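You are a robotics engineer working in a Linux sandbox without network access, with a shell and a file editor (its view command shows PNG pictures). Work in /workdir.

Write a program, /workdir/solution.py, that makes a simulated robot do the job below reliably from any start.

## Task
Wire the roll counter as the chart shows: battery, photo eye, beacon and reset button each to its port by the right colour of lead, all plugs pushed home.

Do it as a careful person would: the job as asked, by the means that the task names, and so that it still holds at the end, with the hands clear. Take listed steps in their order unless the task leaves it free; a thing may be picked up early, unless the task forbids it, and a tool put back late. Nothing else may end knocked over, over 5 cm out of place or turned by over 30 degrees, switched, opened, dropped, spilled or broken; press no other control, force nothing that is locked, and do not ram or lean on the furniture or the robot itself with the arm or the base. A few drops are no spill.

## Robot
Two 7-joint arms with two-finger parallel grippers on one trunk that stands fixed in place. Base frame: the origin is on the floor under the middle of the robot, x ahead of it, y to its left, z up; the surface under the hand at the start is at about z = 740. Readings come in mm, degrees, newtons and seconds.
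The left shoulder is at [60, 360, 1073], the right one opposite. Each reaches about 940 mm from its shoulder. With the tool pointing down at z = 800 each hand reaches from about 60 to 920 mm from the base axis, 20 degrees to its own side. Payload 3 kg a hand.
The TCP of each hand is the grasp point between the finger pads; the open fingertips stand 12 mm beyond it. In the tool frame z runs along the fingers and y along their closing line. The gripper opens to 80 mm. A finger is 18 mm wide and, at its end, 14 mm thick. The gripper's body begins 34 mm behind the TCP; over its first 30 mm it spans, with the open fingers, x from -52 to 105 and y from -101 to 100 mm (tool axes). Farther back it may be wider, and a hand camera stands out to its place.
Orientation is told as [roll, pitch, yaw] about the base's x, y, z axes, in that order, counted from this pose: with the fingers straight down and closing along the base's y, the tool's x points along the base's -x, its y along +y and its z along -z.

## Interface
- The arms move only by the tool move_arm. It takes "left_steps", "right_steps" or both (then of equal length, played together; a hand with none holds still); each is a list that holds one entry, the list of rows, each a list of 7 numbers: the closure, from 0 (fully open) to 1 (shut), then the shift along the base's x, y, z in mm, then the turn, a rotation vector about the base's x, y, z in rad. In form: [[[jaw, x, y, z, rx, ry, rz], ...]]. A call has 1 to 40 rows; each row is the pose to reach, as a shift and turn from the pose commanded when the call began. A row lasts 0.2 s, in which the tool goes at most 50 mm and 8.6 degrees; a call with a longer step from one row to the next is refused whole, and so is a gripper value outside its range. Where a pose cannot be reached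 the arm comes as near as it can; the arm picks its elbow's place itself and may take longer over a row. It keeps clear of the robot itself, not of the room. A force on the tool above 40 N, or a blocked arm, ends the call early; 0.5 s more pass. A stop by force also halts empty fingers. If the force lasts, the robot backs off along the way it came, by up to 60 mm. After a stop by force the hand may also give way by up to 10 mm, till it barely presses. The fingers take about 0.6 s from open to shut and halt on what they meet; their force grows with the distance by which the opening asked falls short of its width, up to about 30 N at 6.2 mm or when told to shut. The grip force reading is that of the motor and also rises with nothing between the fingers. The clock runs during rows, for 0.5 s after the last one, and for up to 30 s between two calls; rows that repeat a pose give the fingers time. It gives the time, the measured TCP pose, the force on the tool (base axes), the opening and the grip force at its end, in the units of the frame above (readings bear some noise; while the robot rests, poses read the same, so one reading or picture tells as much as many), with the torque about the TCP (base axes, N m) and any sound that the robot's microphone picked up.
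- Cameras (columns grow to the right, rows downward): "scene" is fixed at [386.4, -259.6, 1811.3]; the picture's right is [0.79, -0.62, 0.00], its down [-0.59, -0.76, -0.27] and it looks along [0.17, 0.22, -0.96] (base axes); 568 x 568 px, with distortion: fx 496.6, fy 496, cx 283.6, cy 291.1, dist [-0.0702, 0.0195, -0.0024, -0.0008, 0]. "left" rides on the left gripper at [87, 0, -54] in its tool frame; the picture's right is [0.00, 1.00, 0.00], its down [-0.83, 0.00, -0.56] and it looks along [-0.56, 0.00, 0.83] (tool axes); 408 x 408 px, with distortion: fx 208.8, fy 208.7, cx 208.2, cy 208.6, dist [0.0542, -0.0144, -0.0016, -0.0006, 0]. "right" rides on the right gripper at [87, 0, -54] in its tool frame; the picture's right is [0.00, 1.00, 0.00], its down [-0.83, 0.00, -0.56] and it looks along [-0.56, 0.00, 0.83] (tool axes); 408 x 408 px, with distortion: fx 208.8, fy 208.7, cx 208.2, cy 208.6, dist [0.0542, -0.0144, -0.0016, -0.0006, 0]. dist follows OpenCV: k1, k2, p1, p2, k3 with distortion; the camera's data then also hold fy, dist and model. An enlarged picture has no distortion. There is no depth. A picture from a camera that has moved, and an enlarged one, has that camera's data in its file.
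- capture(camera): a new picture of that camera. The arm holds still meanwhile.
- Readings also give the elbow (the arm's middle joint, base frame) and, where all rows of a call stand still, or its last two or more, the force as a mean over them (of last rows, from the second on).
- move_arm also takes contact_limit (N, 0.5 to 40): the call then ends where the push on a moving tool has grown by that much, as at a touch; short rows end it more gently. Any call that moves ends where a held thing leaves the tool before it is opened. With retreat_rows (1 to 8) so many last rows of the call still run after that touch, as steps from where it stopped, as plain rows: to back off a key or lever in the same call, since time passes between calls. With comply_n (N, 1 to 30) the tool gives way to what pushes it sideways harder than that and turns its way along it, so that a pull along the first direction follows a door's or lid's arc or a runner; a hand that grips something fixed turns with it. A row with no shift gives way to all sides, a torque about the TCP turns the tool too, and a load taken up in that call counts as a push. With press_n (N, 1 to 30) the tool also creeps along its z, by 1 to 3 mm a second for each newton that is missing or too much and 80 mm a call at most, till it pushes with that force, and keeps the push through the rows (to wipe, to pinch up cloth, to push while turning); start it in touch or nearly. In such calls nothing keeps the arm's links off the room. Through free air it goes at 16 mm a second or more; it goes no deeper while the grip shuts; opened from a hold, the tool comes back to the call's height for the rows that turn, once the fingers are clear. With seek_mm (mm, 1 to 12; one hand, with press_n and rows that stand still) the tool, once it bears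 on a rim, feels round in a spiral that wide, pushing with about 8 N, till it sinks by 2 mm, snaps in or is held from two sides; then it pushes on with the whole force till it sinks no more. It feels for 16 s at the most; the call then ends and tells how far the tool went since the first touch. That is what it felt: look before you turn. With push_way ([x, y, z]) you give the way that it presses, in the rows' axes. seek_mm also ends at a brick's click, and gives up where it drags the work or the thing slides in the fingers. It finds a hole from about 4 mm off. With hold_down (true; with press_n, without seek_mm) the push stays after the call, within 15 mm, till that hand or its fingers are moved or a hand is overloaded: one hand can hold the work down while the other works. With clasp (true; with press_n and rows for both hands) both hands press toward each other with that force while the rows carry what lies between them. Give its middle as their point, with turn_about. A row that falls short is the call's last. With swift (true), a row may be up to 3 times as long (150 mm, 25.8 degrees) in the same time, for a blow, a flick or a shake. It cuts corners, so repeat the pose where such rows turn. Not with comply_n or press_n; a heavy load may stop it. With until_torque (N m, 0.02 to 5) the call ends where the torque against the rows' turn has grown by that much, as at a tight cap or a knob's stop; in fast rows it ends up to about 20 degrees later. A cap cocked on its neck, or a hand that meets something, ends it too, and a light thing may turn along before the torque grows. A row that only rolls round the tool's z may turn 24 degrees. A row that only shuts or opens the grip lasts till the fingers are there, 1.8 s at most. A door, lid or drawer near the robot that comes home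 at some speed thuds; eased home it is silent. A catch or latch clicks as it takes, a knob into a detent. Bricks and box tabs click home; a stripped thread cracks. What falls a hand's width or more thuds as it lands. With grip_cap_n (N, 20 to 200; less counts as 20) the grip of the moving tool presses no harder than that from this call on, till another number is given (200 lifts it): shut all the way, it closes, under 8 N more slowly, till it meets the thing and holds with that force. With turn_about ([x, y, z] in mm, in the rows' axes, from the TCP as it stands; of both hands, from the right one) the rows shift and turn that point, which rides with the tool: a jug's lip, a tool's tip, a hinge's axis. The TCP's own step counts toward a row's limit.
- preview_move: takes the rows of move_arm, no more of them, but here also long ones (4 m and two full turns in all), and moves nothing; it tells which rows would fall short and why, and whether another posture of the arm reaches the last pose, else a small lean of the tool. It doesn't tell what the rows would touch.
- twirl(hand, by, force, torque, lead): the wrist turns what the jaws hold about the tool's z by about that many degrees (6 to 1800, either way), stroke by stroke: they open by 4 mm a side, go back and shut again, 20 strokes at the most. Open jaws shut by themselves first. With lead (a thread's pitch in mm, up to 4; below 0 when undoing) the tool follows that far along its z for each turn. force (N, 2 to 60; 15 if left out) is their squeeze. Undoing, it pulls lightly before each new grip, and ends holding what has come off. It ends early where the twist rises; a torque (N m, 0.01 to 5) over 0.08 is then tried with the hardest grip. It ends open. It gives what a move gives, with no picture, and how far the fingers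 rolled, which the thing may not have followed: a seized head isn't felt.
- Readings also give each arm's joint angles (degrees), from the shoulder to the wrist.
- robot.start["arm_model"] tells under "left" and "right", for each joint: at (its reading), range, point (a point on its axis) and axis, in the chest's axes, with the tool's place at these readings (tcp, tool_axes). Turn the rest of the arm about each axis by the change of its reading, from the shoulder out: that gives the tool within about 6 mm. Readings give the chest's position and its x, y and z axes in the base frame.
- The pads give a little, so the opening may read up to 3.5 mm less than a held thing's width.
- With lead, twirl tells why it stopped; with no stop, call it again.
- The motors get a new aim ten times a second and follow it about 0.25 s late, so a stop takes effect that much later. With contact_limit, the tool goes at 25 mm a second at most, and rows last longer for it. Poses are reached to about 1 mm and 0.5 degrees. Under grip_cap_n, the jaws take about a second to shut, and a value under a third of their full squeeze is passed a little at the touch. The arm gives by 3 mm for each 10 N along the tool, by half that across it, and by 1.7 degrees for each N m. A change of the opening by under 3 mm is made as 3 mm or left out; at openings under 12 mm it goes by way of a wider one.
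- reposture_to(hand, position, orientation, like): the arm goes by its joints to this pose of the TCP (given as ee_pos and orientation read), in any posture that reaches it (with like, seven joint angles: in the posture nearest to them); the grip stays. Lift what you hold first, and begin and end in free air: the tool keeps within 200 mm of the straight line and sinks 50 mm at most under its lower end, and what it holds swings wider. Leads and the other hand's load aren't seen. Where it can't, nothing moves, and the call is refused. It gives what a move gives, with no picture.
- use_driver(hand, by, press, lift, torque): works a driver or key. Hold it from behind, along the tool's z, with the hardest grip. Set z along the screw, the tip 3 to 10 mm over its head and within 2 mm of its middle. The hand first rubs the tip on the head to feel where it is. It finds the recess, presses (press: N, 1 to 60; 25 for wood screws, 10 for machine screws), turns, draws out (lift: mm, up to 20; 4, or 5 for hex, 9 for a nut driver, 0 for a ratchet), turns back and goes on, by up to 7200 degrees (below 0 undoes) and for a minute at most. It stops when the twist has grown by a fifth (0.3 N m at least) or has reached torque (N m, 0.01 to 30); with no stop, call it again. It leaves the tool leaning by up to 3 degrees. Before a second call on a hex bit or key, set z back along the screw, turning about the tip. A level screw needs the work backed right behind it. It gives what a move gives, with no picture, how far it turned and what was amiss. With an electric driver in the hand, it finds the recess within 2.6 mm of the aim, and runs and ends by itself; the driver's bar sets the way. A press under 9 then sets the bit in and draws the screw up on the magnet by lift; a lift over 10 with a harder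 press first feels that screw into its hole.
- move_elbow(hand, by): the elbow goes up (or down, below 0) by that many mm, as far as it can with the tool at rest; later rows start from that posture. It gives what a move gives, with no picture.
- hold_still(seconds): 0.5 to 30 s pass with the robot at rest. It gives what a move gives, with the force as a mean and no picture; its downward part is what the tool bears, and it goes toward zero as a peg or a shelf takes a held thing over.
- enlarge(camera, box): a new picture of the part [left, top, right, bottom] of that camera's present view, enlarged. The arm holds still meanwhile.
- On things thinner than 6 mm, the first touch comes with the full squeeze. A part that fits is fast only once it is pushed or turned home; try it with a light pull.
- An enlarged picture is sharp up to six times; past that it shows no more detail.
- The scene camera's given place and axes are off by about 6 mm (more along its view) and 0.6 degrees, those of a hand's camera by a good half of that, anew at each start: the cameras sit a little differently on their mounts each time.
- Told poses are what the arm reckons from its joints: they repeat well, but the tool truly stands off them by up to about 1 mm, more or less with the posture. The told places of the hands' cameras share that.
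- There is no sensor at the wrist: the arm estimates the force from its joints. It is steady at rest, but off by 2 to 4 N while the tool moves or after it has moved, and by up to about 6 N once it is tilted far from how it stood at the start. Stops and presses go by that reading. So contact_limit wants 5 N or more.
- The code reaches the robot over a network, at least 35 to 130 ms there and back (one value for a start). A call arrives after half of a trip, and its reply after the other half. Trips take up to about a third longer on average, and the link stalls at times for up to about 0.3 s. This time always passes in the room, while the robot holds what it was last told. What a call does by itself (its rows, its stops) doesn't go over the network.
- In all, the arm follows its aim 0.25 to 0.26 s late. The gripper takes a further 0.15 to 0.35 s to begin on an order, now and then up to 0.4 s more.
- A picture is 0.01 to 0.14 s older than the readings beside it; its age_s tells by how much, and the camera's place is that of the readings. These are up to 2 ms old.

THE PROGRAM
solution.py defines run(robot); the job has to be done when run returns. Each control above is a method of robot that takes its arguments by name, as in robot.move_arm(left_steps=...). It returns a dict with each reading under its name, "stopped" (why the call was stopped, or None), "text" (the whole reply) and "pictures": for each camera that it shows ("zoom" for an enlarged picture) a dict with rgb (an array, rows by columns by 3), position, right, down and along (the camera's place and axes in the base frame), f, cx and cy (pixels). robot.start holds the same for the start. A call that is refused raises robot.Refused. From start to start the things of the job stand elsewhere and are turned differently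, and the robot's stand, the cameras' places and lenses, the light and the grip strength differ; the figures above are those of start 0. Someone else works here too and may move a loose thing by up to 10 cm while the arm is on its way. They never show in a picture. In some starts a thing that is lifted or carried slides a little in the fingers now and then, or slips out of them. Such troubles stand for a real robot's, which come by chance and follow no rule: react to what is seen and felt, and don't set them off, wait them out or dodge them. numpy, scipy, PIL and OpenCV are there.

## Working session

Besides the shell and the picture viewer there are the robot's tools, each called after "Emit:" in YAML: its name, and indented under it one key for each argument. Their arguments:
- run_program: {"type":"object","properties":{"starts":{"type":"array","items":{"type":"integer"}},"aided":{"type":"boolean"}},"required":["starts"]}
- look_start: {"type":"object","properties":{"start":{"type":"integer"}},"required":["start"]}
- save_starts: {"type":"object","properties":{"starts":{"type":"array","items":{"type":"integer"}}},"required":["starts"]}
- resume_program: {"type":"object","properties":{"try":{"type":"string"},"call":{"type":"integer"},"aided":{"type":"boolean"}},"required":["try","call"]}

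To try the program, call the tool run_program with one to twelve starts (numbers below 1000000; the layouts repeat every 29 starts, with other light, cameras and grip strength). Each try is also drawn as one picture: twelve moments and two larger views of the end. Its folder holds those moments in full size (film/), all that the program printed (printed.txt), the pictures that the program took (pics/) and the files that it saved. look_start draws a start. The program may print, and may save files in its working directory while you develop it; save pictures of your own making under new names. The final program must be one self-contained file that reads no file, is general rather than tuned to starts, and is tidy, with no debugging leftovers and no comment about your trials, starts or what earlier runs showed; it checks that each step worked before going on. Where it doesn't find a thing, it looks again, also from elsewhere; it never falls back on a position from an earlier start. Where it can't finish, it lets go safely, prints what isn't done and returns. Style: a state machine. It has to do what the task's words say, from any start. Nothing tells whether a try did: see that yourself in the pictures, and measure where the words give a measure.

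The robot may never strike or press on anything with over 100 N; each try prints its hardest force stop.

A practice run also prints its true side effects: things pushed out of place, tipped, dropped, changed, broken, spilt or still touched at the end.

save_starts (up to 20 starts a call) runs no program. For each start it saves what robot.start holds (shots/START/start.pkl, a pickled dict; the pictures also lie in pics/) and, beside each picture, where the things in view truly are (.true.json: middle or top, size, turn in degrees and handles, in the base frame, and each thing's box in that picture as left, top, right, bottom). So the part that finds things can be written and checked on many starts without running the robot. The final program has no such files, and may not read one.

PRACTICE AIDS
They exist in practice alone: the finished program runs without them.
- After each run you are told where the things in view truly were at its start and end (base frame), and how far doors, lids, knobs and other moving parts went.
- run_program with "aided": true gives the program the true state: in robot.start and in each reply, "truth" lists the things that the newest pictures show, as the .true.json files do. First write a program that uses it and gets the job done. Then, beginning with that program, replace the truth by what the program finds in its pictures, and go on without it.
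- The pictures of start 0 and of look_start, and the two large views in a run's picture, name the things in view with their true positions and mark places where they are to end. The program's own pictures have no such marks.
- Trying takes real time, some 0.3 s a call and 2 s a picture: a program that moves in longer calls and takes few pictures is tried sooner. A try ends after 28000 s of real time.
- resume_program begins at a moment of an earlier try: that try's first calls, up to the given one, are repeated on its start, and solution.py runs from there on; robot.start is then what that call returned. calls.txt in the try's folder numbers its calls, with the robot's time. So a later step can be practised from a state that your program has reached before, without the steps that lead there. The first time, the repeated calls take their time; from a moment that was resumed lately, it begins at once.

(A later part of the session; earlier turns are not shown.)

Emit:
run_program:
  starts: [622821,222626,34465,419199,798862,801099,280088,135]
  aided: true

```text
start 622821: the program ran to its end; ended at 360 s after 266 calls; force stops 0; side effects: none; picture: runs/022_start622821/film.png
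truly, at the start (base frame, mm): blue lead middle [797.0, -304.0, 743.0]; blue plug middle [907.0, -260.0, 747.0], turned -79.0 degrees; blue plug middle [915.0, -303.0, 747.0], turned -79.0 degrees; red lead middle [744.0, 446.0, 743.0]; red plug middle [855.0, 478.0, 747.0], turned -84.0 degrees; red plug middle [860.0, 435.0, 747.0], turned -84.0 degrees; green lead middle [601.0, -238.0, 743.0]; green plug middle [722.0, -202.0, 747.0], turned -84.0 degrees; green plug middle [727.0, -246.0, 747.0], turned -84.0 degrees; yellow lead middle [579.0, 551.0, 743.0]; yellow plug middle [697.0, 562.0, 747.0], turned -95.0 degrees; yellow plug middle [693.0, 518.0, 747.0], turned -95.0 degrees
truly, at the end (base frame, mm): blue lead middle [610.0, 62.0, 770.0]; blue plug middle [697.0, -43.0, 780.0], turned -90.0 degrees; blue plug middle [697.0, 167.0, 780.0], turned -90.0 degrees; red lead middle [615.0, 219.0, 765.0]; red plug middle [695.0, 123.0, 780.0], turned -90.0 degrees; red plug middle [695.0, 325.0, 780.0], turned -89.0 degrees; green lead middle [611.0, -23.0, 767.0]; green plug middle [705.0, -125.0, 780.0], turned -90.0 degrees; green plug middle [705.0, 78.0, 780.0], turned -90.0 degrees; yellow lead middle [602.0, 148.0, 767.0]; yellow plug middle [697.0, 33.0, 780.0], turned -91.0 degrees; yellow plug middle [697.0, 243.0, 780.0], turned -90.0 degrees
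spci sDspci spci sDspci spci sDspci spci spci vvvvvvvv 8 t 360.4

start 222626: the program ran to its end; ended at 344 s after 255 calls; force stops 0; side effects: none; picture: runs/022_start222626/film.png
truly, at the start (base frame, mm): blue lead middle [534.0, -443.0, 742.0]; blue plug middle [650.0, -421.0, 747.0], turned -90.0 degrees; blue plug middle [650.0, -465.0, 747.0], turned -90.0 degrees; red lead middle [546.0, 300.0, 743.0]; red plug middle [660.0, 281.0, 747.0], turned -110.0 degrees; red plug middle [644.0, 240.0, 747.0], turned -110.0 degrees; green lead middle [773.0, -428.0, 743.0]; green plug middle [856.0, -333.0, 747.0], turned -51.0 degrees; green plug middle [883.0, -368.0, 747.0], turned -51.0 degrees; yellow lead middle [685.0, 323.0, 743.0]; yellow plug middle [803.0, 330.0, 747.0], turned -97.0 degrees; yellow plug middle [798.0, 287.0, 747.0], turned -97.0 degrees
truly, at the end (base frame, mm): blue lead middle [612.0, -37.0, 767.0]; blue plug middle [697.0, -143.0, 780.0], turned -90.0 degrees; blue plug middle [697.0, 68.0, 780.0], turned -90.0 degrees; red lead middle [613.0, 122.0, 761.0]; red plug middle [695.0, 23.0, 780.0], turned -90.0 degrees; red plug middle [695.0, 225.0, 780.0], turned -89.0 degrees; green lead middle [613.0, -122.0, 764.0]; green plug middle [705.0, -225.0, 780.0], turned -90.0 degrees; green plug middle [705.0, -22.0, 780.0], turned -90.0 degrees; yellow lead middle [610.0, 41.0, 766.0]; yellow plug middle [697.0, -67.0, 780.0], turned -91.0 degrees; yellow plug middle [697.0, 143.0, 780.0], turned -89.0 degrees
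spci spci sDspci sDspci spci spci spci spci vvvvvvvv 8 t 343.6

start 34465: the program ran to its end; ended at 403 s after 286 calls; force stops 0; side effects: none; picture: runs/022_start34465/film.png
truly, at the start (base frame, mm): blue lead middle [621.0, -461.0, 743.0]; blue plug middle [710.0, -383.0, 747.0], turned -59.0 degrees; blue plug middle [732.0, -421.0, 747.0], turned -59.0 degrees; red lead middle [619.0, 426.0, 743.0]; red plug middle [730.0, 396.0, 747.0], turned -116.0 degrees; red plug middle [711.0, 356.0, 747.0], turned -116.0 degrees; green lead middle [778.0, -225.0, 743.0]; green plug middle [904.0, -213.0, 747.0], turned -116.0 degrees; green plug middle [885.0, -253.0, 747.0], turned -116.0 degrees; yellow lead middle [756.0, 357.0, 747.0]; yellow plug middle [873.0, 365.0, 747.0], turned -97.0 degrees; yellow plug middle [868.0, 322.0, 747.0], turned -97.0 degrees
truly, at the end (base frame, mm): blue lead middle [611.0, 13.0, 770.0]; blue plug middle [697.0, -93.0, 780.0], turned -90.0 degrees; blue plug middle [697.0, 118.0, 780.0], turned -90.0 degrees; red lead middle [614.0, 173.0, 761.0]; red plug middle [695.0, 73.0, 780.0], turned -90.0 degrees; red plug middle [695.0, 275.0, 780.0], turned -90.0 degrees; green lead middle [614.0, -69.0, 765.0]; green plug middle [705.0, -175.0, 780.0], turned -90.0 degrees; green plug middle [705.0, 28.0, 780.0], turned -90.0 degrees; yellow lead middle [610.0, 91.0, 769.0]; yellow plug middle [697.0, -17.0, 780.0], turned -90.0 degrees; yellow plug middle [697.0, 193.0, 780.0], turned -90.0 degrees
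sDsDspci spci sDspci spci spci spci sDspci spci vvvvvvvv 8 t 402.9

start 419199: the program ran to its end; ended at 425 s after 312 calls; force stops 0; side effects: none; picture: runs/022_start419199/film.png
truly, at the start (base frame, mm): blue lead middle [558.0, -489.0, 743.0]; blue plug middle [674.0, -464.0, 747.0], turned -89.0 degrees; blue plug middle [675.0, -508.0, 747.0], turned -89.0 degrees; red lead middle [787.0, 255.0, 743.0]; red plug middle [896.0, 215.0, 747.0], turned -121.0 degrees; red plug middle [873.0, 177.0, 747.0], turned -121.0 degrees; green lead middle [585.0, -360.0, 743.0]; green plug middle [709.0, -341.0, 747.0], turned -91.0 degrees; green plug middle [708.0, -385.0, 747.0], turned -91.0 degrees; yellow lead middle [782.0, 315.0, 743.0]; yellow plug middle [872.0, 314.0, 747.0], turned -66.0 degrees; yellow plug middle [890.0, 274.0, 747.0], turned -66.0 degrees
truly, at the end (base frame, mm): blue lead middle [612.0, -87.0, 767.0]; blue plug middle [697.0, -193.0, 780.0], turned -90.0 degrees; blue plug middle [697.0, 18.0, 780.0], turned -90.0 degrees; red lead middle [614.0, 73.0, 761.0]; red plug middle [695.0, -27.0, 780.0], turned -90.0 degrees; red plug middle [695.0, 175.0, 780.0], turned -90.0 degrees; green lead middle [612.0, -172.0, 766.0]; green plug middle [705.0, -275.0, 780.0], turned -90.0 degrees; green plug middle [705.0, -72.0, 780.0], turned -90.0 degrees; yellow lead middle [618.0, -15.0, 766.0]; yellow plug middle [697.0, -117.0, 780.0], turned -90.0 degrees; yellow plug middle [697.0, 93.0, 780.0], turned -89.0 degrees
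sDspci spci spci sDHUci sDspcii spci sDspci spci spci vvvvvvvv 8 t 424.9

start 798862: the program ran to its end; ended at 357 s after 254 calls; force stops 0; side effects: none; picture: runs/022_start798862/film.png
truly, at the start (base frame, mm): blue lead middle [622.0, -494.0, 743.0]; blue plug middle [739.0, -476.0, 747.0], turned -92.0 degrees; blue plug middle [737.0, -520.0, 747.0], turned -92.0 degrees; red lead middle [572.0, 238.0, 743.0]; red plug middle [673.0, 295.0, 747.0], turned -71.0 degrees; red plug middle [687.0, 253.0, 747.0], turned -71.0 degrees; green lead middle [806.0, -314.0, 743.0]; green plug middle [925.0, -284.0, 747.0], turned -116.0 degrees; green plug middle [905.0, -324.0, 747.0], turned -116.0 degrees; yellow lead middle [623.0, 452.0, 743.0]; yellow plug middle [733.0, 410.0, 747.0], turned -121.0 degrees; yellow plug middle [710.0, 373.0, 747.0], turned -121.0 degrees
truly, at the end (base frame, mm): blue lead middle [612.0, -87.0, 767.0]; blue plug middle [697.0, -193.0, 780.0], turned -90.0 degrees; blue plug middle [697.0, 18.0, 780.0], turned -90.0 degrees; red lead middle [614.0, 73.0, 761.0]; red plug middle [695.0, -27.0, 780.0], turned -90.0 degrees; red plug middle [695.0, 175.0, 780.0], turned -90.0 degrees; green lead middle [615.0, -167.0, 765.0]; green plug middle [705.0, -275.0, 780.0], turned -90.0 degrees; green plug middle [705.0, -72.0, 780.0], turned -90.0 degrees; yellow lead middle [612.0, -11.0, 766.0]; yellow plug middle [697.0, -117.0, 780.0], turned -90.0 degrees; yellow plug middle [697.0, 93.0, 780.0], turned -89.0 degrees
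spci spci spci sDspci spci spci sDspci spci vvvvvvvv 8 t 356.8

start 801099: the program ran to its end; ended at 367 s after 270 calls; force stops 0; side effects: none; picture: runs/022_start801099/film.png
truly, at the start (base frame, mm): blue lead middle [813.0, -393.0, 744.0]; blue plug middle [905.0, -324.0, 747.0], turned -57.0 degrees; blue plug middle [929.0, -361.0, 747.0], turned -57.0 degrees; red lead middle [570.0, 351.0, 743.0]; red plug middle [686.0, 340.0, 747.0], turned -106.0 degrees; red plug middle [674.0, 298.0, 747.0], turned -106.0 degrees; green lead middle [698.0, -361.0, 743.0]; green plug middle [822.0, -336.0, 747.0], turned -89.0 degrees; green plug middle [822.0, -380.0, 747.0], turned -89.0 degrees; yellow lead middle [628.0, 443.0, 743.0]; yellow plug middle [746.0, 455.0, 747.0], turned -95.0 degrees; yellow plug middle [742.0, 412.0, 747.0], turned -95.0 degrees
truly, at the end (base frame, mm): blue lead middle [613.0, -38.0, 769.0]; blue plug middle [697.0, -143.0, 780.0], turned -90.0 degrees; blue plug middle [697.0, 68.0, 780.0], turned -90.0 degrees; red lead middle [614.0, 120.0, 765.0]; red plug middle [695.0, 23.0, 780.0], turned -90.0 degrees; red plug middle [695.0, 225.0, 780.0], turned -90.0 degrees; green lead middle [607.0, -123.0, 769.0]; green plug middle [705.0, -225.0, 780.0], turned -90.0 degrees; green plug middle [705.0, -22.0, 780.0], turned -90.0 degrees; yellow lead middle [600.0, 48.0, 768.0]; yellow plug middle [697.0, -67.0, 780.0], turned -91.0 degrees; yellow plug middle [697.0, 143.0, 780.0], turned -90.0 degrees
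spci sDspci spci sDspci spci sDspci spci spci vvvvvvvv 8 t 367.2

start 280088: the program ran to its end; ended at 457 s after 318 calls; force stops 0; side effects: none; picture: runs/022_start280088/film.png
truly, at the start (base frame, mm): blue lead middle [782.0, -412.0, 743.0]; blue plug middle [891.0, -367.0, 747.0], turned -78.0 degrees; blue plug middle [900.0, -410.0, 747.0], turned -78.0 degrees; red lead middle [831.0, 287.0, 744.0]; red plug middle [917.0, 342.0, 747.0], turned -69.0 degrees; red plug middle [932.0, 302.0, 747.0], turned -69.0 degrees; green lead middle [690.0, -301.0, 743.0]; green plug middle [815.0, -281.0, 747.0], turned -91.0 degrees; green plug middle [814.0, -325.0, 747.0], turned -91.0 degrees; yellow lead middle [737.0, 440.0, 743.0]; yellow plug middle [823.0, 521.0, 747.0], turned -57.0 degrees; yellow plug middle [846.0, 484.0, 747.0], turned -57.0 degrees
truly, at the end (base frame, mm): blue lead middle [615.0, 15.0, 764.0]; blue plug middle [697.0, -92.0, 780.0], turned -91.0 degrees; blue plug middle [697.0, 118.0, 780.0], turned -90.0 degrees; red lead middle [622.0, 191.0, 764.0]; red plug middle [695.0, 73.0, 780.0], turned -90.0 degrees; red plug middle [695.0, 275.0, 780.0], turned -90.0 degrees; green lead middle [611.0, -72.0, 766.0]; green plug middle [705.0, -175.0, 780.0], turned -90.0 degrees; green plug middle [705.0, 28.0, 780.0], turned -90.0 degrees; yellow lead middle [615.0, 89.0, 763.0]; yellow plug middle [697.0, -17.0, 780.0], turned -90.0 degrees; yellow plug middle [697.0, 193.0, 780.0], turned -90.0 degrees
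sDsDspci sDspci sDspci sDspci spciii sDspci spci spci vvvvvvvv 8 t 457.4

start 135: the program ran to its end; ended at 761 s after 566 calls; force stops 1, the hardest at 46 N; side effects: none; picture: runs/022_start135/film.png
truly, at the start (base frame, mm): blue lead middle [764.0, -320.0, 743.0]; blue plug middle [865.0, -259.0, 747.0], turned -70.0 degrees; blue plug middle [880.0, -300.0, 747.0], turned -70.0 degrees; red lead middle [777.0, 318.0, 743.0]; red plug middle [893.0, 314.0, 747.0], turned -103.0 degrees; red plug middle [883.0, 271.0, 747.0], turned -103.0 degrees; green lead middle [684.0, -393.0, 744.0]; green plug middle [781.0, -314.0, 747.0], turned -56.0 degrees; green plug middle [799.0, -347.0, 747.0], turned -59.0 degrees; yellow lead middle [709.0, 454.0, 743.0]; yellow plug middle [825.0, 474.0, 747.0], turned -91.0 degrees; yellow plug middle [824.0, 430.0, 747.0], turned -91.0 degrees
truly, at the end (base frame, mm): blue lead middle [614.0, -28.0, 777.0]; blue plug middle [697.0, -143.0, 780.0], turned -91.0 degrees; blue plug middle [697.0, 67.0, 780.0], turned -90.0 degrees; red lead middle [612.0, 123.0, 762.0]; red plug middle [695.0, 23.0, 780.0], turned -91.0 degrees; red plug middle [695.0, 225.0, 780.0], turned -89.0 degrees; green lead middle [648.0, -67.0, 789.0]; green plug middle [705.0, -22.0, 780.0], turned -91.0 degrees; green plug middle [705.0, -225.0, 780.0], turned 89.0 degrees; yellow lead middle [679.0, 115.0, 814.0]; yellow plug middle [792.0, 184.0, 764.0], turned -92.0 degrees; yellow plug middle [696.0, 142.0, 780.0], turned -86.0 degrees
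Not done: the yellow lead was not seen to be home in the photo eye socket.
Not done: the yellow lead was not seen to be home in the SENSOR socket.
spci sDspci spci spci sDspci spci spci sDspci vvvsDHUcBsDsDHspcBsDHsDHsDHsDHsDHsDHsDHsDHsDHsDHsDHsDHsDHsDHvvvvvv 6 t 760.9
```

```bash
cd /workdir; ls; ls runs | tail -20; cat dev/st.sh; cat dev/lg.sh; wc -l src/*.py
```

```text
__pycache__
build.sh
dev
pics
runs
shots
solution.py
src
start0
view
020_start493885
020_start562143
020_start609034
020_start801099
021_start264913
021_start387135
021_start435169
021_start475502
021_start4946
021_start622821
021_start630108
021_start81344
022_start135
022_start222626
022_start280088
022_start34465
022_start419199
022_start622821
022_start798862
022_start801099
#!/bin/bash
# st.sh run [grep pattern]: state lines only
grep -v "^choose\|capture\|enlarge" runs/$1/log.txt | awk '/^[a-z]/ {keep = ($0 ~ pat)} keep && ($0 !~ /^   [0-9]+ t/ || $0 ~ /stopped|heard/)' pat="${2:-.}" | sed "s/the commanded pose is now the measured one//; s/{'contact_limit': \([0-9]*\)}/CL\1/; s/{'press_n.*}//; s/stopped in row//; s/([a-z]* hand)//; s/it sank and bears again, or is held from two sides;//; s/the [a-z]* tool went since the first touch://; s/  */ /g; s/\[ /[/g; s/truth//" | cut -c1-${3:-170}
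#!/bin/bash
# lg.sh run from_call to_call
awk -v a=$2 -v b=$3 '{ if ($1 ~ /^[0-9]+$/) n=$1; if (n>=a && n<=b) print }' runs/$1/log.txt | grep -v "capture\|enlarge\|^choose" | sed "s/the commanded pose is now the measured one//; s/{'contact_limit': \([0-9]*\)}/CL\1/; s/{'press_n.*}//; s/stopped in row//; s/([a-z]* hand)//; s/approached as far as the arm can//; s/  */ /g" | cut -c1-${4:-210}
  180 src/a_head.py
  106 src/b_row.py
   53 src/c_room.py
  246 src/d_leads.py
  103 src/e_arm.py
  250 src/f_plan.py
  365 src/g_job.py
 1303 total
```

```bash
cd /workdir; cat src/g_job.py
```

```text
# ---------------------------------------------------------------- the job

# Stances for the left hand to look from; the right hand's are their mirror images.
SOCKET_VIEWS = ([-90, 190, 170, -5, 20], [-80, 160, 100, 25, 0], [-70, 170, 110, 20, -35])
LEAD_VIEWS = ([-110, 330, 250, 0, 0], [50, 400, 230, 5, 0], [-130, 120, 250, 0, 0], [110, 380, 200, 10, -40])
REST = [-150, 430, 280, 0, 0]
ASIDE = ([440, 380, 340, 0, -25], [480, 240, 340, 10, 0], [400, 470, 340, 10, -10])     # while the row is unknown
LEVEL = 3.5                 # a plug in the hand that is pitched by less counts as level
BACKDROPS = (10, -10)       # how far beside its socket a plug in the hand is looked at
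WIRING = [(lead, socket) for lead in LEADS for socket in (lead.device, lead.port)]


def around(point, reach):
    return point + lattice([-reach, reach], [-reach, reach], [0])


class Job:
    """The state machine: each state is a method that acts, checks, and returns the next state."""

    def __init__(self, robot):
        self.robot = robot
        self.arms = {name: Arm(robot, name) for name in SIDE}
        self.views = [View(picture) for picture in robot.start["pictures"].values()]
        self.searches = 0
        self.rough = None                           # the row's first estimate
        self.plugged = set()                        # sockets that have been given their plug
        self.checked = set()                        # those seen to hold it since the last work
        self.firm = set()                           # those pushed home with no plug heard to pop since
        self.doubted = set()                        # those to be looked at before the work goes on
        self.given_up = set()                       # those whose plug would not go home
        self.tries = dict.fromkeys(LEADS, 0)
        self.lead = self.arm = self.socket = None   # what is being worked on
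        self.shifts = 0                             # of the lead, for this socket
        self.spent = []                             # places where its lead has been held before
        self.lay = self.plug = self.grasp = None
        self.home = None                            # the hand's stance with its plug home
        self.gap = None                             # by how much a plug stands out of its socket
        self.pushes = 0                             # with the plug that is in the hand

    def run(self):
        state = self.locate_row
        while state:
            try:
                state = state()
            except self.robot.Refused as refusal:
                print(f"A move was refused: {refusal}")
                state = {self.give_up: self.finish, self.finish: None}.get(state, self.give_up)

    # -- helpers

    @property
    def solids(self):
        return solids_with(self.plugged)

    @property
    def first_socket(self):
        """The socket that holds the lead's other plug, if one does."""
        return next(iter(self.plugged & {self.lead.device, self.lead.port}), None)

    @property
    def anchor(self):
        """Where the cord leaves that plug."""
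        return self.first_socket and np.array([-BODY_LENGTH - BOOT_LENGTH, SOCKETS[self.first_socket], SOCKET_HEIGHT])

    def porch(self, aside=BACKDROPS[0]):
        """Where a plug is held up for a look: before its socket, and a little aside for a plain backdrop."""
        point = [-GRIP_BEHIND - self.lead.pin - 14, SOCKETS[self.socket] + aside * self.arm.side, SOCKET_HEIGHT + 4]
        return stance_at(point, GRIP_TILT, 0)

    def travel(self, arm, goal):
        return arm.move(arm.way_to(goal, self.solids))

    def go_to_view(self, arm, view):
        arm.opening = FULL_OPENING
        self.travel(arm, np.array(view, float) * [1, arm.side, 1, 1, arm.side])
        arm.stay(1)

    def turn_to(self, lead, socket):
        if self.arm and self.arm.name != lead.hand:
            self.go_to_view(self.arm, REST)
        if socket != self.socket:
            self.shifts, self.spent = 0, []
        self.lead, self.socket, self.arm = lead, socket, self.arms[lead.hand]

    def read_lay(self, at=None):
        return read_lay(Sight(self.arm.look(at), self.solids), self.lead)

    def look_closer(self, lay, loose):
        close = self.read_lay(np.concatenate([around(point, 75) for point in lay.cord]))
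        return Lay(self.lead, close.plugs[:loose], close.cord, np.r_[close.others, lay.others])

    def best_grasp(self, plug, lay, margin=6):
        """The best way to take a plug for plugging in, unless that has failed there twice."""
        if sum(np.linalg.norm(plug.centre - place) < 20 for place in self.spent) >= 2:
            return None
        return next((grasp for grasp in plug_grasps(self.arm, plug, lay, self.solids, margin)[:3]
                     if self.arm.reaches(self.arm.way_to(grasp.stance, self.solids))), None)

    def take(self, grasp):
        """Comes down on something, the last bit by feel, and tells whether the fingers then hold it."""
        arm = self.arm
        arm.opening = grasp.opening
        self.spent.append(grasp.stance[:3] * [1, 1, 0])
        self.checked.clear()
        if self.travel(arm, raised(grasp.stance, 20)):
            if not arm.move([grasp.stance], contact_limit=8):
                arm.move([raised(arm.stance, 1)])
            if arm.stance[2] < grasp.stance[2] + 2.5:
                arm.set_jaws(0)
                if arm.stopped:
                    arm.move([raised(arm.stance, 1)])
                    arm.set_jaws(0)
                if arm.holds(grasp.thickness):
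                    return True
        self.let_go(grasp.opening)
        return False

    def take_seated(self, socket, gap=0.0):
        stance = stance_at([-GRIP_BEHIND - gap, SOCKETS[socket], SOCKET_HEIGHT + GRIP_HEIGHT - BODY_RADIUS], GRIP_TILT, 0)
        return self.take(Grasp(stance, 26, 0, 2 * BODY_RADIUS))

    def set_down(self, way, opening):
        if self.arm.move([*way[:-1], raised(way[-1], 15)], step=20):
            self.arm.move([raised(way[-1], 1.5)], contact_limit=8)
        self.let_go(opening)

    def move_lead(self, grasp, way):
        if self.take(grasp):
            self.set_down(way, grasp.opening)

    def let_go(self, opening=26):
        if self.arm.opening < opening:
            self.arm.set_jaws(opening)
        self.arm.move([at_height(self.arm.stance, max(self.arm.stance[2], SAFE_HEIGHT))])

    def leave_seated(self):
        self.arm.set_jaws(24)
        self.arm.move([self.arm.stance + [-12, 0, 12, 0, 0]])
        self.let_go(24)

    def push_home(self, force, depth, **options):
        """Presses the plug in hand into its socket, long enough to go `depth`; tells whether it snapped in."""
        self.arm.stay(7 + int(depth / 3), press_n=force, push_way=self.arm.frame.R[:, 0].tolist(), **options)
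        return self.arm.heard("snap")

    def seated_gap(self):
        """How far the plug in the socket stands out, seen from along the row; None if none is seen."""
        arm, y = self.arm, SOCKETS[self.socket]
        for aside, height in ((15, 150), (70, 190)):
            self.go_to_view(arm, [-33, max(arm.side * y + aside, aside + 45), height, 0, -90])
            view = arm.look(around(np.array([-BODY_LENGTH - 10, y, SOCKET_HEIGHT]), 45))
            gap = Sight(view, BOXES).seated_gap(self.lead, self.socket)
            if gap is not None:
                return gap
        return None

    # -- states

    def locate_row(self):
        self.rough, patches = guess_row(self.views)
        if patches < len(LANDMARKS):
            return self.look_again
        for arm in self.arms.values():
            arm.frame = row_frame(*self.rough)
            self.go_to_view(arm, REST)
        return self.calibrate_hands

    def look_again(self):
        if self.searches == len(ASIDE):
            print("The row of boxes was not found.")
            return self.finish
        for arm in self.arms.values():
            arm.frame = row_frame(0, 0, 0)
            arm.move([np.array(ASIDE[self.searches], float) * [1, arm.side, 1, 1, arm.side]])
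        self.views = [View(self.robot.capture(camera=name)["pictures"][name]) for name in ("scene", *SIDE)]
        self.searches += 1
        return self.locate_row

    def calibrate_hands(self):
        hands = []
        for arm in self.arms.values():
            views = []
            for view in SOCKET_VIEWS:
                self.go_to_view(arm, raised(np.array(view), 10 * self.searches))
                views.append(View(arm.picture()))
            self.go_to_view(arm, REST)
            hands.append(match_sockets(views, self.rough))
            if hands[-1] is None:
                return self.look_again
        row, mounts = calibrate(hands, np.r_[self.rough, TABLE_HEIGHT])
        for arm, mount in zip(self.arms.values(), mounts):
            arm.frame, arm.mount = row_frame(*row), mount
        return self.choose_socket

    def choose_socket(self):
        if self.arm and self.arm.heard("pop"):
            self.doubted, self.firm = set(self.plugged), set()
        waiting = [(lead, socket) for lead, socket in WIRING
                   if socket not in self.plugged and self.tries[lead] < TRIES_PER_LEAD]
        for lead, socket in WIRING:
            if socket in (self.doubted if waiting else self.plugged - self.checked - self.given_up):
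                self.turn_to(lead, socket)
                return self.check_plug
        if not waiting:
            return self.finish
        self.turn_to(*waiting[0])
        self.tries[self.lead] += 1
        return self.survey

    def survey(self):
        loose = 1 if self.first_socket else 2
        lays = []
        for view in LEAD_VIEWS:
            self.go_to_view(self.arm, view)
            whole = self.read_lay()
            lays.append(whole if len(whole.cord) == 0 else self.look_closer(whole, loose))
            if len(lays[-1].plugs) == loose:
                break
        self.lay = max(lays, key=lambda lay: (len(lay.plugs), len(lay.cord)))
        self.lay.plugs.sort(key=lambda plug: -self.arm.side * plug.beside(self.lay.cord).sum())
        for self.plug in self.lay.plugs[:1 if len(self.spent) < 2 else 2]:
            self.grasp = self.best_grasp(self.plug, self.lay)
            if self.grasp:
                return self.pick
        return self.shift_lead if self.shifts < 2 else self.lay_out_afresh

    def shift_lead(self):
        self.shifts += 1
        for self.plug in self.lay.plugs:
            self.grasp = self.best_grasp(self.plug, self.lay)
            if self.grasp:
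                return self.pick
            plan = plan_shift(self.arm, self.lay, self.plug, self.anchor, self.spent, self.solids)
            if plan:
                self.move_lead(*plan)
                return self.choose_socket
        return self.lay_out_afresh

    def lay_out_afresh(self):
        self.shifts = 0
        if self.first_socket:
            return self.unplug
        plan = plan_hang(self.arm, self.lay, self.solids)
        if plan:
            self.move_lead(*plan)
        return self.choose_socket

    def unplug(self):
        socket = self.first_socket
        if self.take_seated(socket):
            self.arm.move([self.arm.stance - [self.lead.pin + 16, 0, 0, 0, 0]], step=4)
            if self.arm.holds(2 * BODY_RADIUS) and not self.arm.stopped:
                self.arm.heard("pop")
                self.plugged.remove(socket)
                self.turn_to(self.lead, self.lead.device)
                return self.carry
            self.let_go()
        self.doubted.add(socket)
        return self.choose_socket

    def pick(self):
        self.travel(self.arm, raised(self.grasp.stance, 120))
        lay = self.read_lay(around(self.plug.centre, 55))
        near = [plug for plug in lay.plugs if np.linalg.norm(plug.centre - self.plug.centre) < 13]
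        grasp = near and self.best_grasp(near[0], lay, margin=3)
        if not grasp:
            self.spent += [self.plug.centre] * (2 if near else 1)
            return self.choose_socket
        return self.carry if self.take(grasp) else self.choose_socket

    def carry(self):
        arm = self.arm
        if self.first_socket:
            arrived = arm.move(carrying_way(arm.stance, self.porch(), self.lead, self.solids), step=25)
        else:
            way = hoisting_way(arm.stance, self.porch(), arm.side)
            arrived = arm.move(way[:2], step=25) and arm.move(way[2:], step=25)
        self.pushes = 0
        return self.aim if arrived else self.put_down

    def aim(self):
        """A mark on the box can pass for the plug's rim, so a plug that seems pitched gets a second look."""
        arm, sightings = self.arm, []
        for aside in BACKDROPS:
            arm.move([self.porch(aside)] * 2)
            if not arm.holds(2 * BODY_RADIUS):
                return self.put_down
            tcp = arm.stance[:3]
            plug = held_plug(arm.look(around(tcp + [5, 0, -4], 1)), tcp, self.lead)
            sightings.append((plug, arm.stance))
            if abs(plug.pitch) < LEVEL and not self.pushes:
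                break
        plug, stance = min(sightings, key=lambda sighting: abs(sighting[0].pitch))
        if plug.pitch > 13:
            return self.put_down
        self.home = seating_stance(stance, plug, self.lead, self.socket)
        return self.insert

    def insert(self):
        arm, depth = self.arm, self.lead.pin + 6
        arm.move([self.home - [depth, 0, 0, 0, 0]], step=5)
        if not arm.holds(2 * BODY_RADIUS):
            return self.put_down
        snapped = self.push_home(24, 0, seek_mm=5) if self.pushes else self.push_home(24, depth)
        reached = self.home[0] - self.lead.pin + 3
        while reached + 1 < arm.stance[0] < self.home[0] + (-1 if snapped else 3):
            reached = arm.stance[0]
            snapped |= self.push_home(30, max(self.home[0] - reached, 0))
        if snapped or arm.stance[0] > self.home[0] - 1:
            self.leave_seated()
            self.plugged.add(self.socket)
            (self.firm if snapped else self.doubted).add(self.socket)
            return self.choose_socket
        self.pushes += 1
        arm.move([np.r_[self.porch()[0], arm.stance[1:]]], step=8)
        return self.aim if self.pushes < 3 else self.put_down

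    def put_down(self):
        self.arm.stay(2)
        if self.arm.width < CORD_RADIUS:
            self.let_go()
        else:
            rest = resting_stance(self.arm, self.lay.others, self.anchor, self.solids)
            self.set_down(carrying_way(rest, self.arm.stance, self.lead, self.solids)[-2::-1] + [rest], 26)
        return self.choose_socket

    def check_plug(self):
        self.doubted.discard(self.socket)
        self.gap = self.seated_gap()
        if self.gap is None:
            self.plugged.remove(self.socket)
        elif self.gap < (3.5 if self.socket in self.firm else 0.3):
            self.checked.add(self.socket)
        elif self.tries[self.lead] < TRIES_PER_LEAD:
            return self.press_again
        else:
            self.given_up.add(self.socket)
        return self.choose_socket

    def press_again(self):
        self.tries[self.lead] += 1
        if self.take_seated(self.socket, self.gap):
            self.push_home(30, self.gap)
            self.leave_seated()
            self.firm.add(self.socket)
        return self.check_plug

    def give_up(self):
        if self.arm and self.arm.opening == 0:
            self.put_down()
        return self.finish

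    def finish(self):
        if self.arm:
            self.go_to_view(self.arm, REST)
        for lead, socket in WIRING:
            if socket not in self.checked:
                print(f"Not done: the {lead.colour} lead was not seen to be home in the {socket} socket.")
        return None


def run(robot):
    Job(robot).run()
```

```bash
cd /workdir; dev/st.sh 022_start135 "green|yellow" | head -120; ls runs/022_start135; cat dev/tail.py | head -120
```

```text
survey yellow photo eye t99.4  (117 474 6 y1 t90) (114 430 6 y-1 t90)
pick yellow photo eye t102.4  (117 474 6 y1 t90) (114 430 6 y-1 t90)
 seen [112.6 430.1] y-3 [115.8 473.1] y-1 337
 take [103.2 429.6 16.6 25. -0.8] open 32 thick 14.0
carry yellow photo eye t113.0  (117 474 6 y1 t90) (114 429 6 y0 t90)
aim yellow photo eye t121.9  (-74 361 6 y53 t90) (-41 152 34 y0 t90)
 held pitch 0.3 centre [9. -0.8 -10.5]
 held pitch -0.1 centre [9. -0.5 -10.4]
insert yellow photo eye t123.9  (-74 361 6 y52 t90) (-42 133 33 y1 t89)
 100 t128.4 l 13r [-23.4 143.3 49.7 24.7 -0.4] F [-24.5, 4.2, 2.2] w 12.4 g 40.7 heard: snap
survey yellow SENSOR t132.2  (-74 361 6 y52 t90) (-13 144 39 y0 t90)
pick yellow SENSOR t134.7  (-74 361 6 y52 t90) (-13 144 39 y0 t90)
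 seen [-74.7 358.7] y48 257
 take [-80.8 351.6 16.6 25. 37.3] open 32 thick 14.0
carry yellow SENSOR t144.3  (-71 359 6 y39 t90) (-13 144 39 y0 t90)
aim yellow SENSOR t149.3  (-40 -58 35 y1 t90) (-13 144 39 y0 t90)
 held pitch 0.0 centre [9. -0.9 -9.8]
 held pitch -0.2 centre [9. -0.2 -9.8]
insert yellow SENSOR t151.3  (-41 -77 34 y1 t90) (-13 144 39 y0 t90)
 121 t155.8 l 13r [-25.9 -67.6 49.2 24.4 -0. ] F [-25.2, 9.4, 3.4] w 12.6 g 40.8 heard: snap
survey green reset button t247.5  (80 -326 6 y-125 t90) (106 -368 8 y-153 t94)
pick green reset button t250.8  (80 -326 6 y-125 t90) (106 -368 8 y-153 t94)
 seen [88.4 -376.5] y27 [68.3 -342.1] y55 341
 take [80. -380.4 16.6 25. 26.1] open 23 thick 14.0
carry green reset button t261.8  (80 -326 6 y-125 t90) (106 -368 8 y-154 t94)
aim green reset button t271.1  (-82 -328 6 y-41 t90) (-39 -234 35 y-180 t94)
 held pitch 5.0 centre [9. 0.3 -8.1]
 held pitch 4.3 centre [9. 0.3 -8.5]
insert green reset button t273.3  (-81 -326 6 y-41 t90) (-39 -214 36 y-180 t94)
 202 t279.2 r 19r [-23. -224.8 48.9 20.2 0.1] F [-22.4, -0.6, 3.9] w 12.2 g 40.7 heard: snap
survey green RESET t283.1  (-82 -325 6 y-64 t90) (5 -225 39 y-180 t90)
shift_lead green RESET t285.4  (-82 -325 6 y-64 t90) (5 -225 39 y-180 t90)
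 seen [-82.6 -325. ] y-64 209
 take [-82.6 -325. 17.8 0. -77.1] open 37 thick 14.0
survey green RESET t301.1  (-78 -381 6 y-67 t90) (5 -225 39 y-180 t90)
pick green RESET t304.6  (-78 -381 6 y-67 t90) (5 -225 39 y-180 t90)
 seen [-78.2 -380.5] y-68 279
 take [-81.4 -370.9 16.6 25. -68. ] open 32 thick 14.0
carry green RESET t314.5  (-78 -381 6 y-67 t90) (5 -225 39 y-180 t90)
aim green RESET t319.1  (-57 -32 34 y0 t90) (5 -225 39 y179 t90)
 held pitch -0.7 centre [9. 0.3 -8.6]
 held pitch 10.2 centre [9. 0.1 -6.7]
insert green RESET t321.2  (-58 -12 34 y1 t90) (5 -225 39 y179 t90)
 235 t327.0 r 19r [-24.6 -21.9 48.5 25. -0.3] F [-24.6, -4.8, 4.8] w 12.6 g 40.8 heard: snap
check_plug yellow photo eye t341.1  (-14 -66 39 y-1 t90) (-13 144 39 y0 t90)
 gap yellow photo eye None
survey yellow photo eye t345.9  (-14 -66 39 y-1 t90) (-13 144 39 y0 t90)
shift_lead yellow photo eye t363.6  (-14 -66 39 y-1 t90) (-13 144 39 y0 t90)
 seen 231
lay_out_afresh yellow photo eye t363.6  (-14 -66 39 y-1 t90) (-13 144 39 y0 t90)
 seen 231
unplug yellow photo eye t363.6  (-14 -66 39 y-1 t90) (-13 144 39 y0 t90)
 take [-24. -67.5 49.6 25. 0. ] open 26 thick 14.0
 270 t373.4 l 8r [-53.4 -67. 49.2 25. 0.1] F [0.9, -0.4, 0.9] w 12.6 g 40.9 heard: pop
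carry yellow photo eye t373.4  (-44 -67 39 y0 t90) (-13 144 39 y0 t90)
 271 t378.1 l 27r [25.3 303.1 332.2 25.1 -0. ] F [-0.7, -0.2, 0.3] w 0.0 g 28.8 21 : the held thing left the tool; heard: thud
put_down yellow photo eye t378.1  (-51 190 9 y-37 t100) (-14 142 39 y2 t90)
survey yellow photo eye t381.2  (-55 190 6 y24 t90) (-14 142 39 y2 t90)
shift_lead yellow photo eye t398.0  (-55 190 6 y24 t90) (-14 142 39 y2 t90)
 seen [-55.5 188.8] y22 216
 take [-123.2 66. 15.2 15. -51.7] open 29 thick 5.0
 291 t405.2 l 1r [-122.6 66.4 17.8 15. -51.9] F [1.0, 0.8, 1.8] w 29.3 g 0.0 CL8 1 : the force on the tool changed by as much as was asked; the commanded pose now lies on
survey yellow photo eye t408.1  (-54 191 6 y24 t90) (-14 142 39 y2 t90)
shift_lead yellow photo eye t424.4  (-54 191 6 y24 t90) (-14 142 39 y2 t90)
 seen [-54.7 189.3] y22 210
lay_out_afresh yellow photo eye t424.4  (-54 191 6 y24 t90) (-14 142 39 y2 t90)
 seen [-54.7 189.3] y22 210
 take [-128. 66. 15.2 15. -57. ] open 38 thick 5.0
 312 t437.8 l 40r [-90.9 137.1 186. 15.9 -72.9] F [2.8, -5.5, -4.7] w 2.3 g 41.0 15 : the force on the tool passed its limit at 46 N (the readings are from after the stop
survey yellow photo eye t440.4  (-110 198 6 y40 t90) (-14 142 39 y3 t89)
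pick yellow photo eye t460.1  (-110 198 6 y40 t90) (-14 142 39 y3 t89)
 seen [-111.5 196.8] y41 145
 take [-118.5 190.5 16.6 25. 33.7] open 32 thick 14.0
carry yellow photo eye t469.4  (-109 197 7 y27 t91) (-14 142 39 y3 t89)
 336 t473.2 l 22r [-13.8 341.1 295.6 25. 13.1] F [-0.7, -0.9, 0.2] w 0.0 g 32.1 16 : the held thing left the tool; heard: thud
put_down yellow photo eye t473.2  (82 184 23 y-2 t27) (-14 141 39 y4 t89)
survey yellow photo eye t476.6  (82 184 23 y-2 t27) (-14 142 39 y4 t89)
shift_lead yellow photo eye t491.6  (82 184 23 y-2 t27) (-14 142 39 y4 t89)
 seen 106
lay_out_afresh yellow photo eye t491.6  (82 184 23 y-2 t27) (-14 142 39 y4 t89)
 seen 106
survey yellow photo eye t491.6  (82 184 23 y-2 t27) (-14 142 39 y4 t89)
shift_lead yellow photo eye t510.9  (82 184 23 y-2 t27) (-14 142 39 y4 t89)
 seen [101. 191.8] y-1 84
lay_out_afresh yellow photo eye t510.9  (82 184 23 y-2 t27) (-14 142 39 y4 t89)
 seen [101. 191.8] y-1 84
survey yellow photo eye t510.9  (82 184 23 y-2 t27) (-14 142 39 y4 t89)
shift_lead yellow photo eye t529.5  (82 184 23 y-2 t27) (-14 142 39 y4 t89)
 seen [101.2 191.8] y-2 70
lay_out_afresh yellow photo eye t529.5  (82 184 23 y-2 t27) (-14 142 39 y4 t89)
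 seen [101.2 191.8] y-2 70
survey yellow photo eye t529.5  (82 184 23 y-2 t27) (-14 142 39 y4 t89)
shift_lead yellow photo eye t547.5  (82 184 23 y-2 t27) (-14 142 39 y4 t89)
 seen 109
lay_out_afresh yellow photo eye t547.5  (82 184 23 y-2 t27) (-14 142 39 y4 t89)
 seen 109
survey yellow photo eye t547.5  (82 184 23 y-2 t27) (-14 142 39 y4 t89)
shift_lead yellow photo eye t566.8  (82 184 23 y-2 t27) (-14 142 39 y4 t89)
 seen [100.5 191.4] y-2 61
lay_out_afresh yellow photo eye t566.8  (82 184 23 y-2 t27) (-14 142 39 y4 t89)
 seen [100.5 191.4] y-2 61
survey yellow photo eye t566.8  (82 184 23 y-2 t27) (-14 142 39 y4 t89)
shift_lead yellow photo eye t585.5  (82 184 23 y-2 t27) (-14 142 39 y4 t89)
 seen 102
lay_out_afresh yellow photo eye t585.5  (82 184 23 y-2 t27) (-14 142 39 y4 t89)
 seen 102
survey yellow photo eye t585.5  (82 184 23 y-2 t27) (-14 142 39 y4 t89)
shift_lead yellow photo eye t604.4  (82 184 23 y-2 t27) (-14 142 39 y4 t89)
 seen 94
lay_out_afresh yellow photo eye t604.4  (82 184 23 y-2 t27) (-14 142 39 y4 t89)
 seen 94
survey yellow photo eye t604.4  (82 184 23 y-2 t27) (-14 142 39 y4 t89)
shift_lead yellow photo eye t622.3  (82 184 23 y-2 t27) (-14 142 39 y4 t89)
 seen [101.3 191.5] y-0 32
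lay_out_afresh yellow photo eye t622.3  (82 184 23 y-2 t27) (-14 142 39 y4 t89)
 seen [101.3 191.5] y-0 32
survey yellow photo eye t622.3  (82 184 23 y-2 t27) (-14 142 39 y4 t89)
shift_lead yellow photo eye t641.4  (82 184 23 y-2 t27) (-14 142 39 y4 t89)
 seen 49
lay_out_afresh yellow photo eye t641.4  (82 184 23 y-2 t27) (-14 142 39 y4 t89)
calls.txt
film
film.png
log.pkl
log.txt
pics
printed.txt
solution.py


# ---- dev tail (logging only)
import pickle, time
np.set_printoptions(precision=1, suppress=True, linewidth=200)
_LOG = []
_F = open("log.txt", "w")
def _log(*a):
    print(*a, file=_F, flush=True)
class _Spy:
    def __init__(s, robot):
        s._r = robot; s.start = robot.start; s.Refused = robot.Refused; s.n = 0; s.truth = robot.start.get("truth"); s.t = 0; s.job = None; s.state = ""
    def __getattr__(s, name):
        f = getattr(s._r, name)
        def call(**kw):
            r = f(**kw); s.n += 1; s.truth = r.get("truth", s.truth); s.t = r.get("time", s.t)
            if name == "move_arm":
                h = "left" if "left_steps" in kw else "right"
                a = s.job.arms[h]; keep = list(a.sounds); a.read(r); a.sounds = keep
                ex = [l for l in r["text"].split("\n") if "heard" in l or "went" in l or "short" in l]
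                _log(f"   {s.n} t{s.t} {h[0]} {len(kw[h+'_steps'][0])}r", a.stance, "F", r[h + "_contact_force"], "w", r[h + "_width"], "g", r[h + "_grip_force"], {k: v for k, v in kw.items() if "steps" not in k and k != "push_way"} or "", r["stopped"] or "", *ex)
            elif name == "preview_move":
                if "short" in r["text"]: _log(f"   {s.n} preview", r["text"][:200])
            else: _log(f"   {s.n} {name}", kw.get("camera"))
            j = s.job
            _LOG.append(dict(n=s.n, call=name, state=s.state, truth=s.truth, lead=j.lead and j.lead.colour, socket=j.socket, plugged=set(j.plugged),
                             hand=j.arm and j.arm.name, arms={h: (a.frame.p, a.frame.R, a.mount.p, a.mount.R, a.tool.p, a.tool.R) for h, a in j.arms.items()}))
            return r
        return call
def _true_plugs(spy, job):
    out = []
    for t in spy.truth or []:
        if job.lead and t["name"] == job.lead.colour + " plug":
            c = job.arm.frame.inverse().apply(np.array(t["centre"]) + heading(t["yaw"] + 90) * (5 - job.lead.pin / 2))
            out.append(f"({c[0]:.0f} {c[1]:.0f} {c[2]:.0f} y{wrap(t['yaw']+90):.0f} t{t['tilt']})")
    return " ".join(out)
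def run(robot):
    spy = _Spy(robot); job = spy.job = Job(spy); state = job.locate_row; seq = []
    try:
        while state:
            spy.state = state.__name__
            _log(f"{spy.state} {job.lead and job.lead.colour} {job.socket} t{spy.t} truth {_true_plugs(spy, job)}")
            if spy.state in ("pick", "shift_lead", "lay_out_afresh"): _log("   seen", *[f"{p.centre[:2]} y{p.yaw:.0f}" for p in job.lay.plugs], len(job.lay.cord))
            n = len(job.plugged)
            seq.append(dict(survey="s", shift_lead="D", pick="p", carry="c", insert="i", put_down="B", unplug="U", lay_out_afresh="H", check_plug="v", press_again="P", look_again="L").get(spy.state, ""))
            state = state()
            if len(job.plugged) > n: seq.append(" ")
            if spy.t > DEV_LIMIT: _log("limit"); break
    finally:
        pickle.dump(_LOG, open("log.pkl", "wb"))
        print("".join(seq), len(job.checked), "t", spy.t)
_gap = Job.seated_gap
def _seated(self):
    g = _gap(self); _log("   gap", self.lead.colour, self.socket, g); return g
Job.seated_gap = _seated
_take = Job.take
def _took(self, grasp):
    _log("   take", grasp.stance, f"open {grasp.opening:.0f} thick {grasp.thickness}"); return _take(self, grasp)
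Job.take = _took
_held = held_plug
def held_plug(view, tcp, lead):
    p = _held(view, tcp, lead); _log(f"   held pitch {p.pitch:.1f} centre", p.centre - tcp); return p
DEV_LIMIT = 900
```

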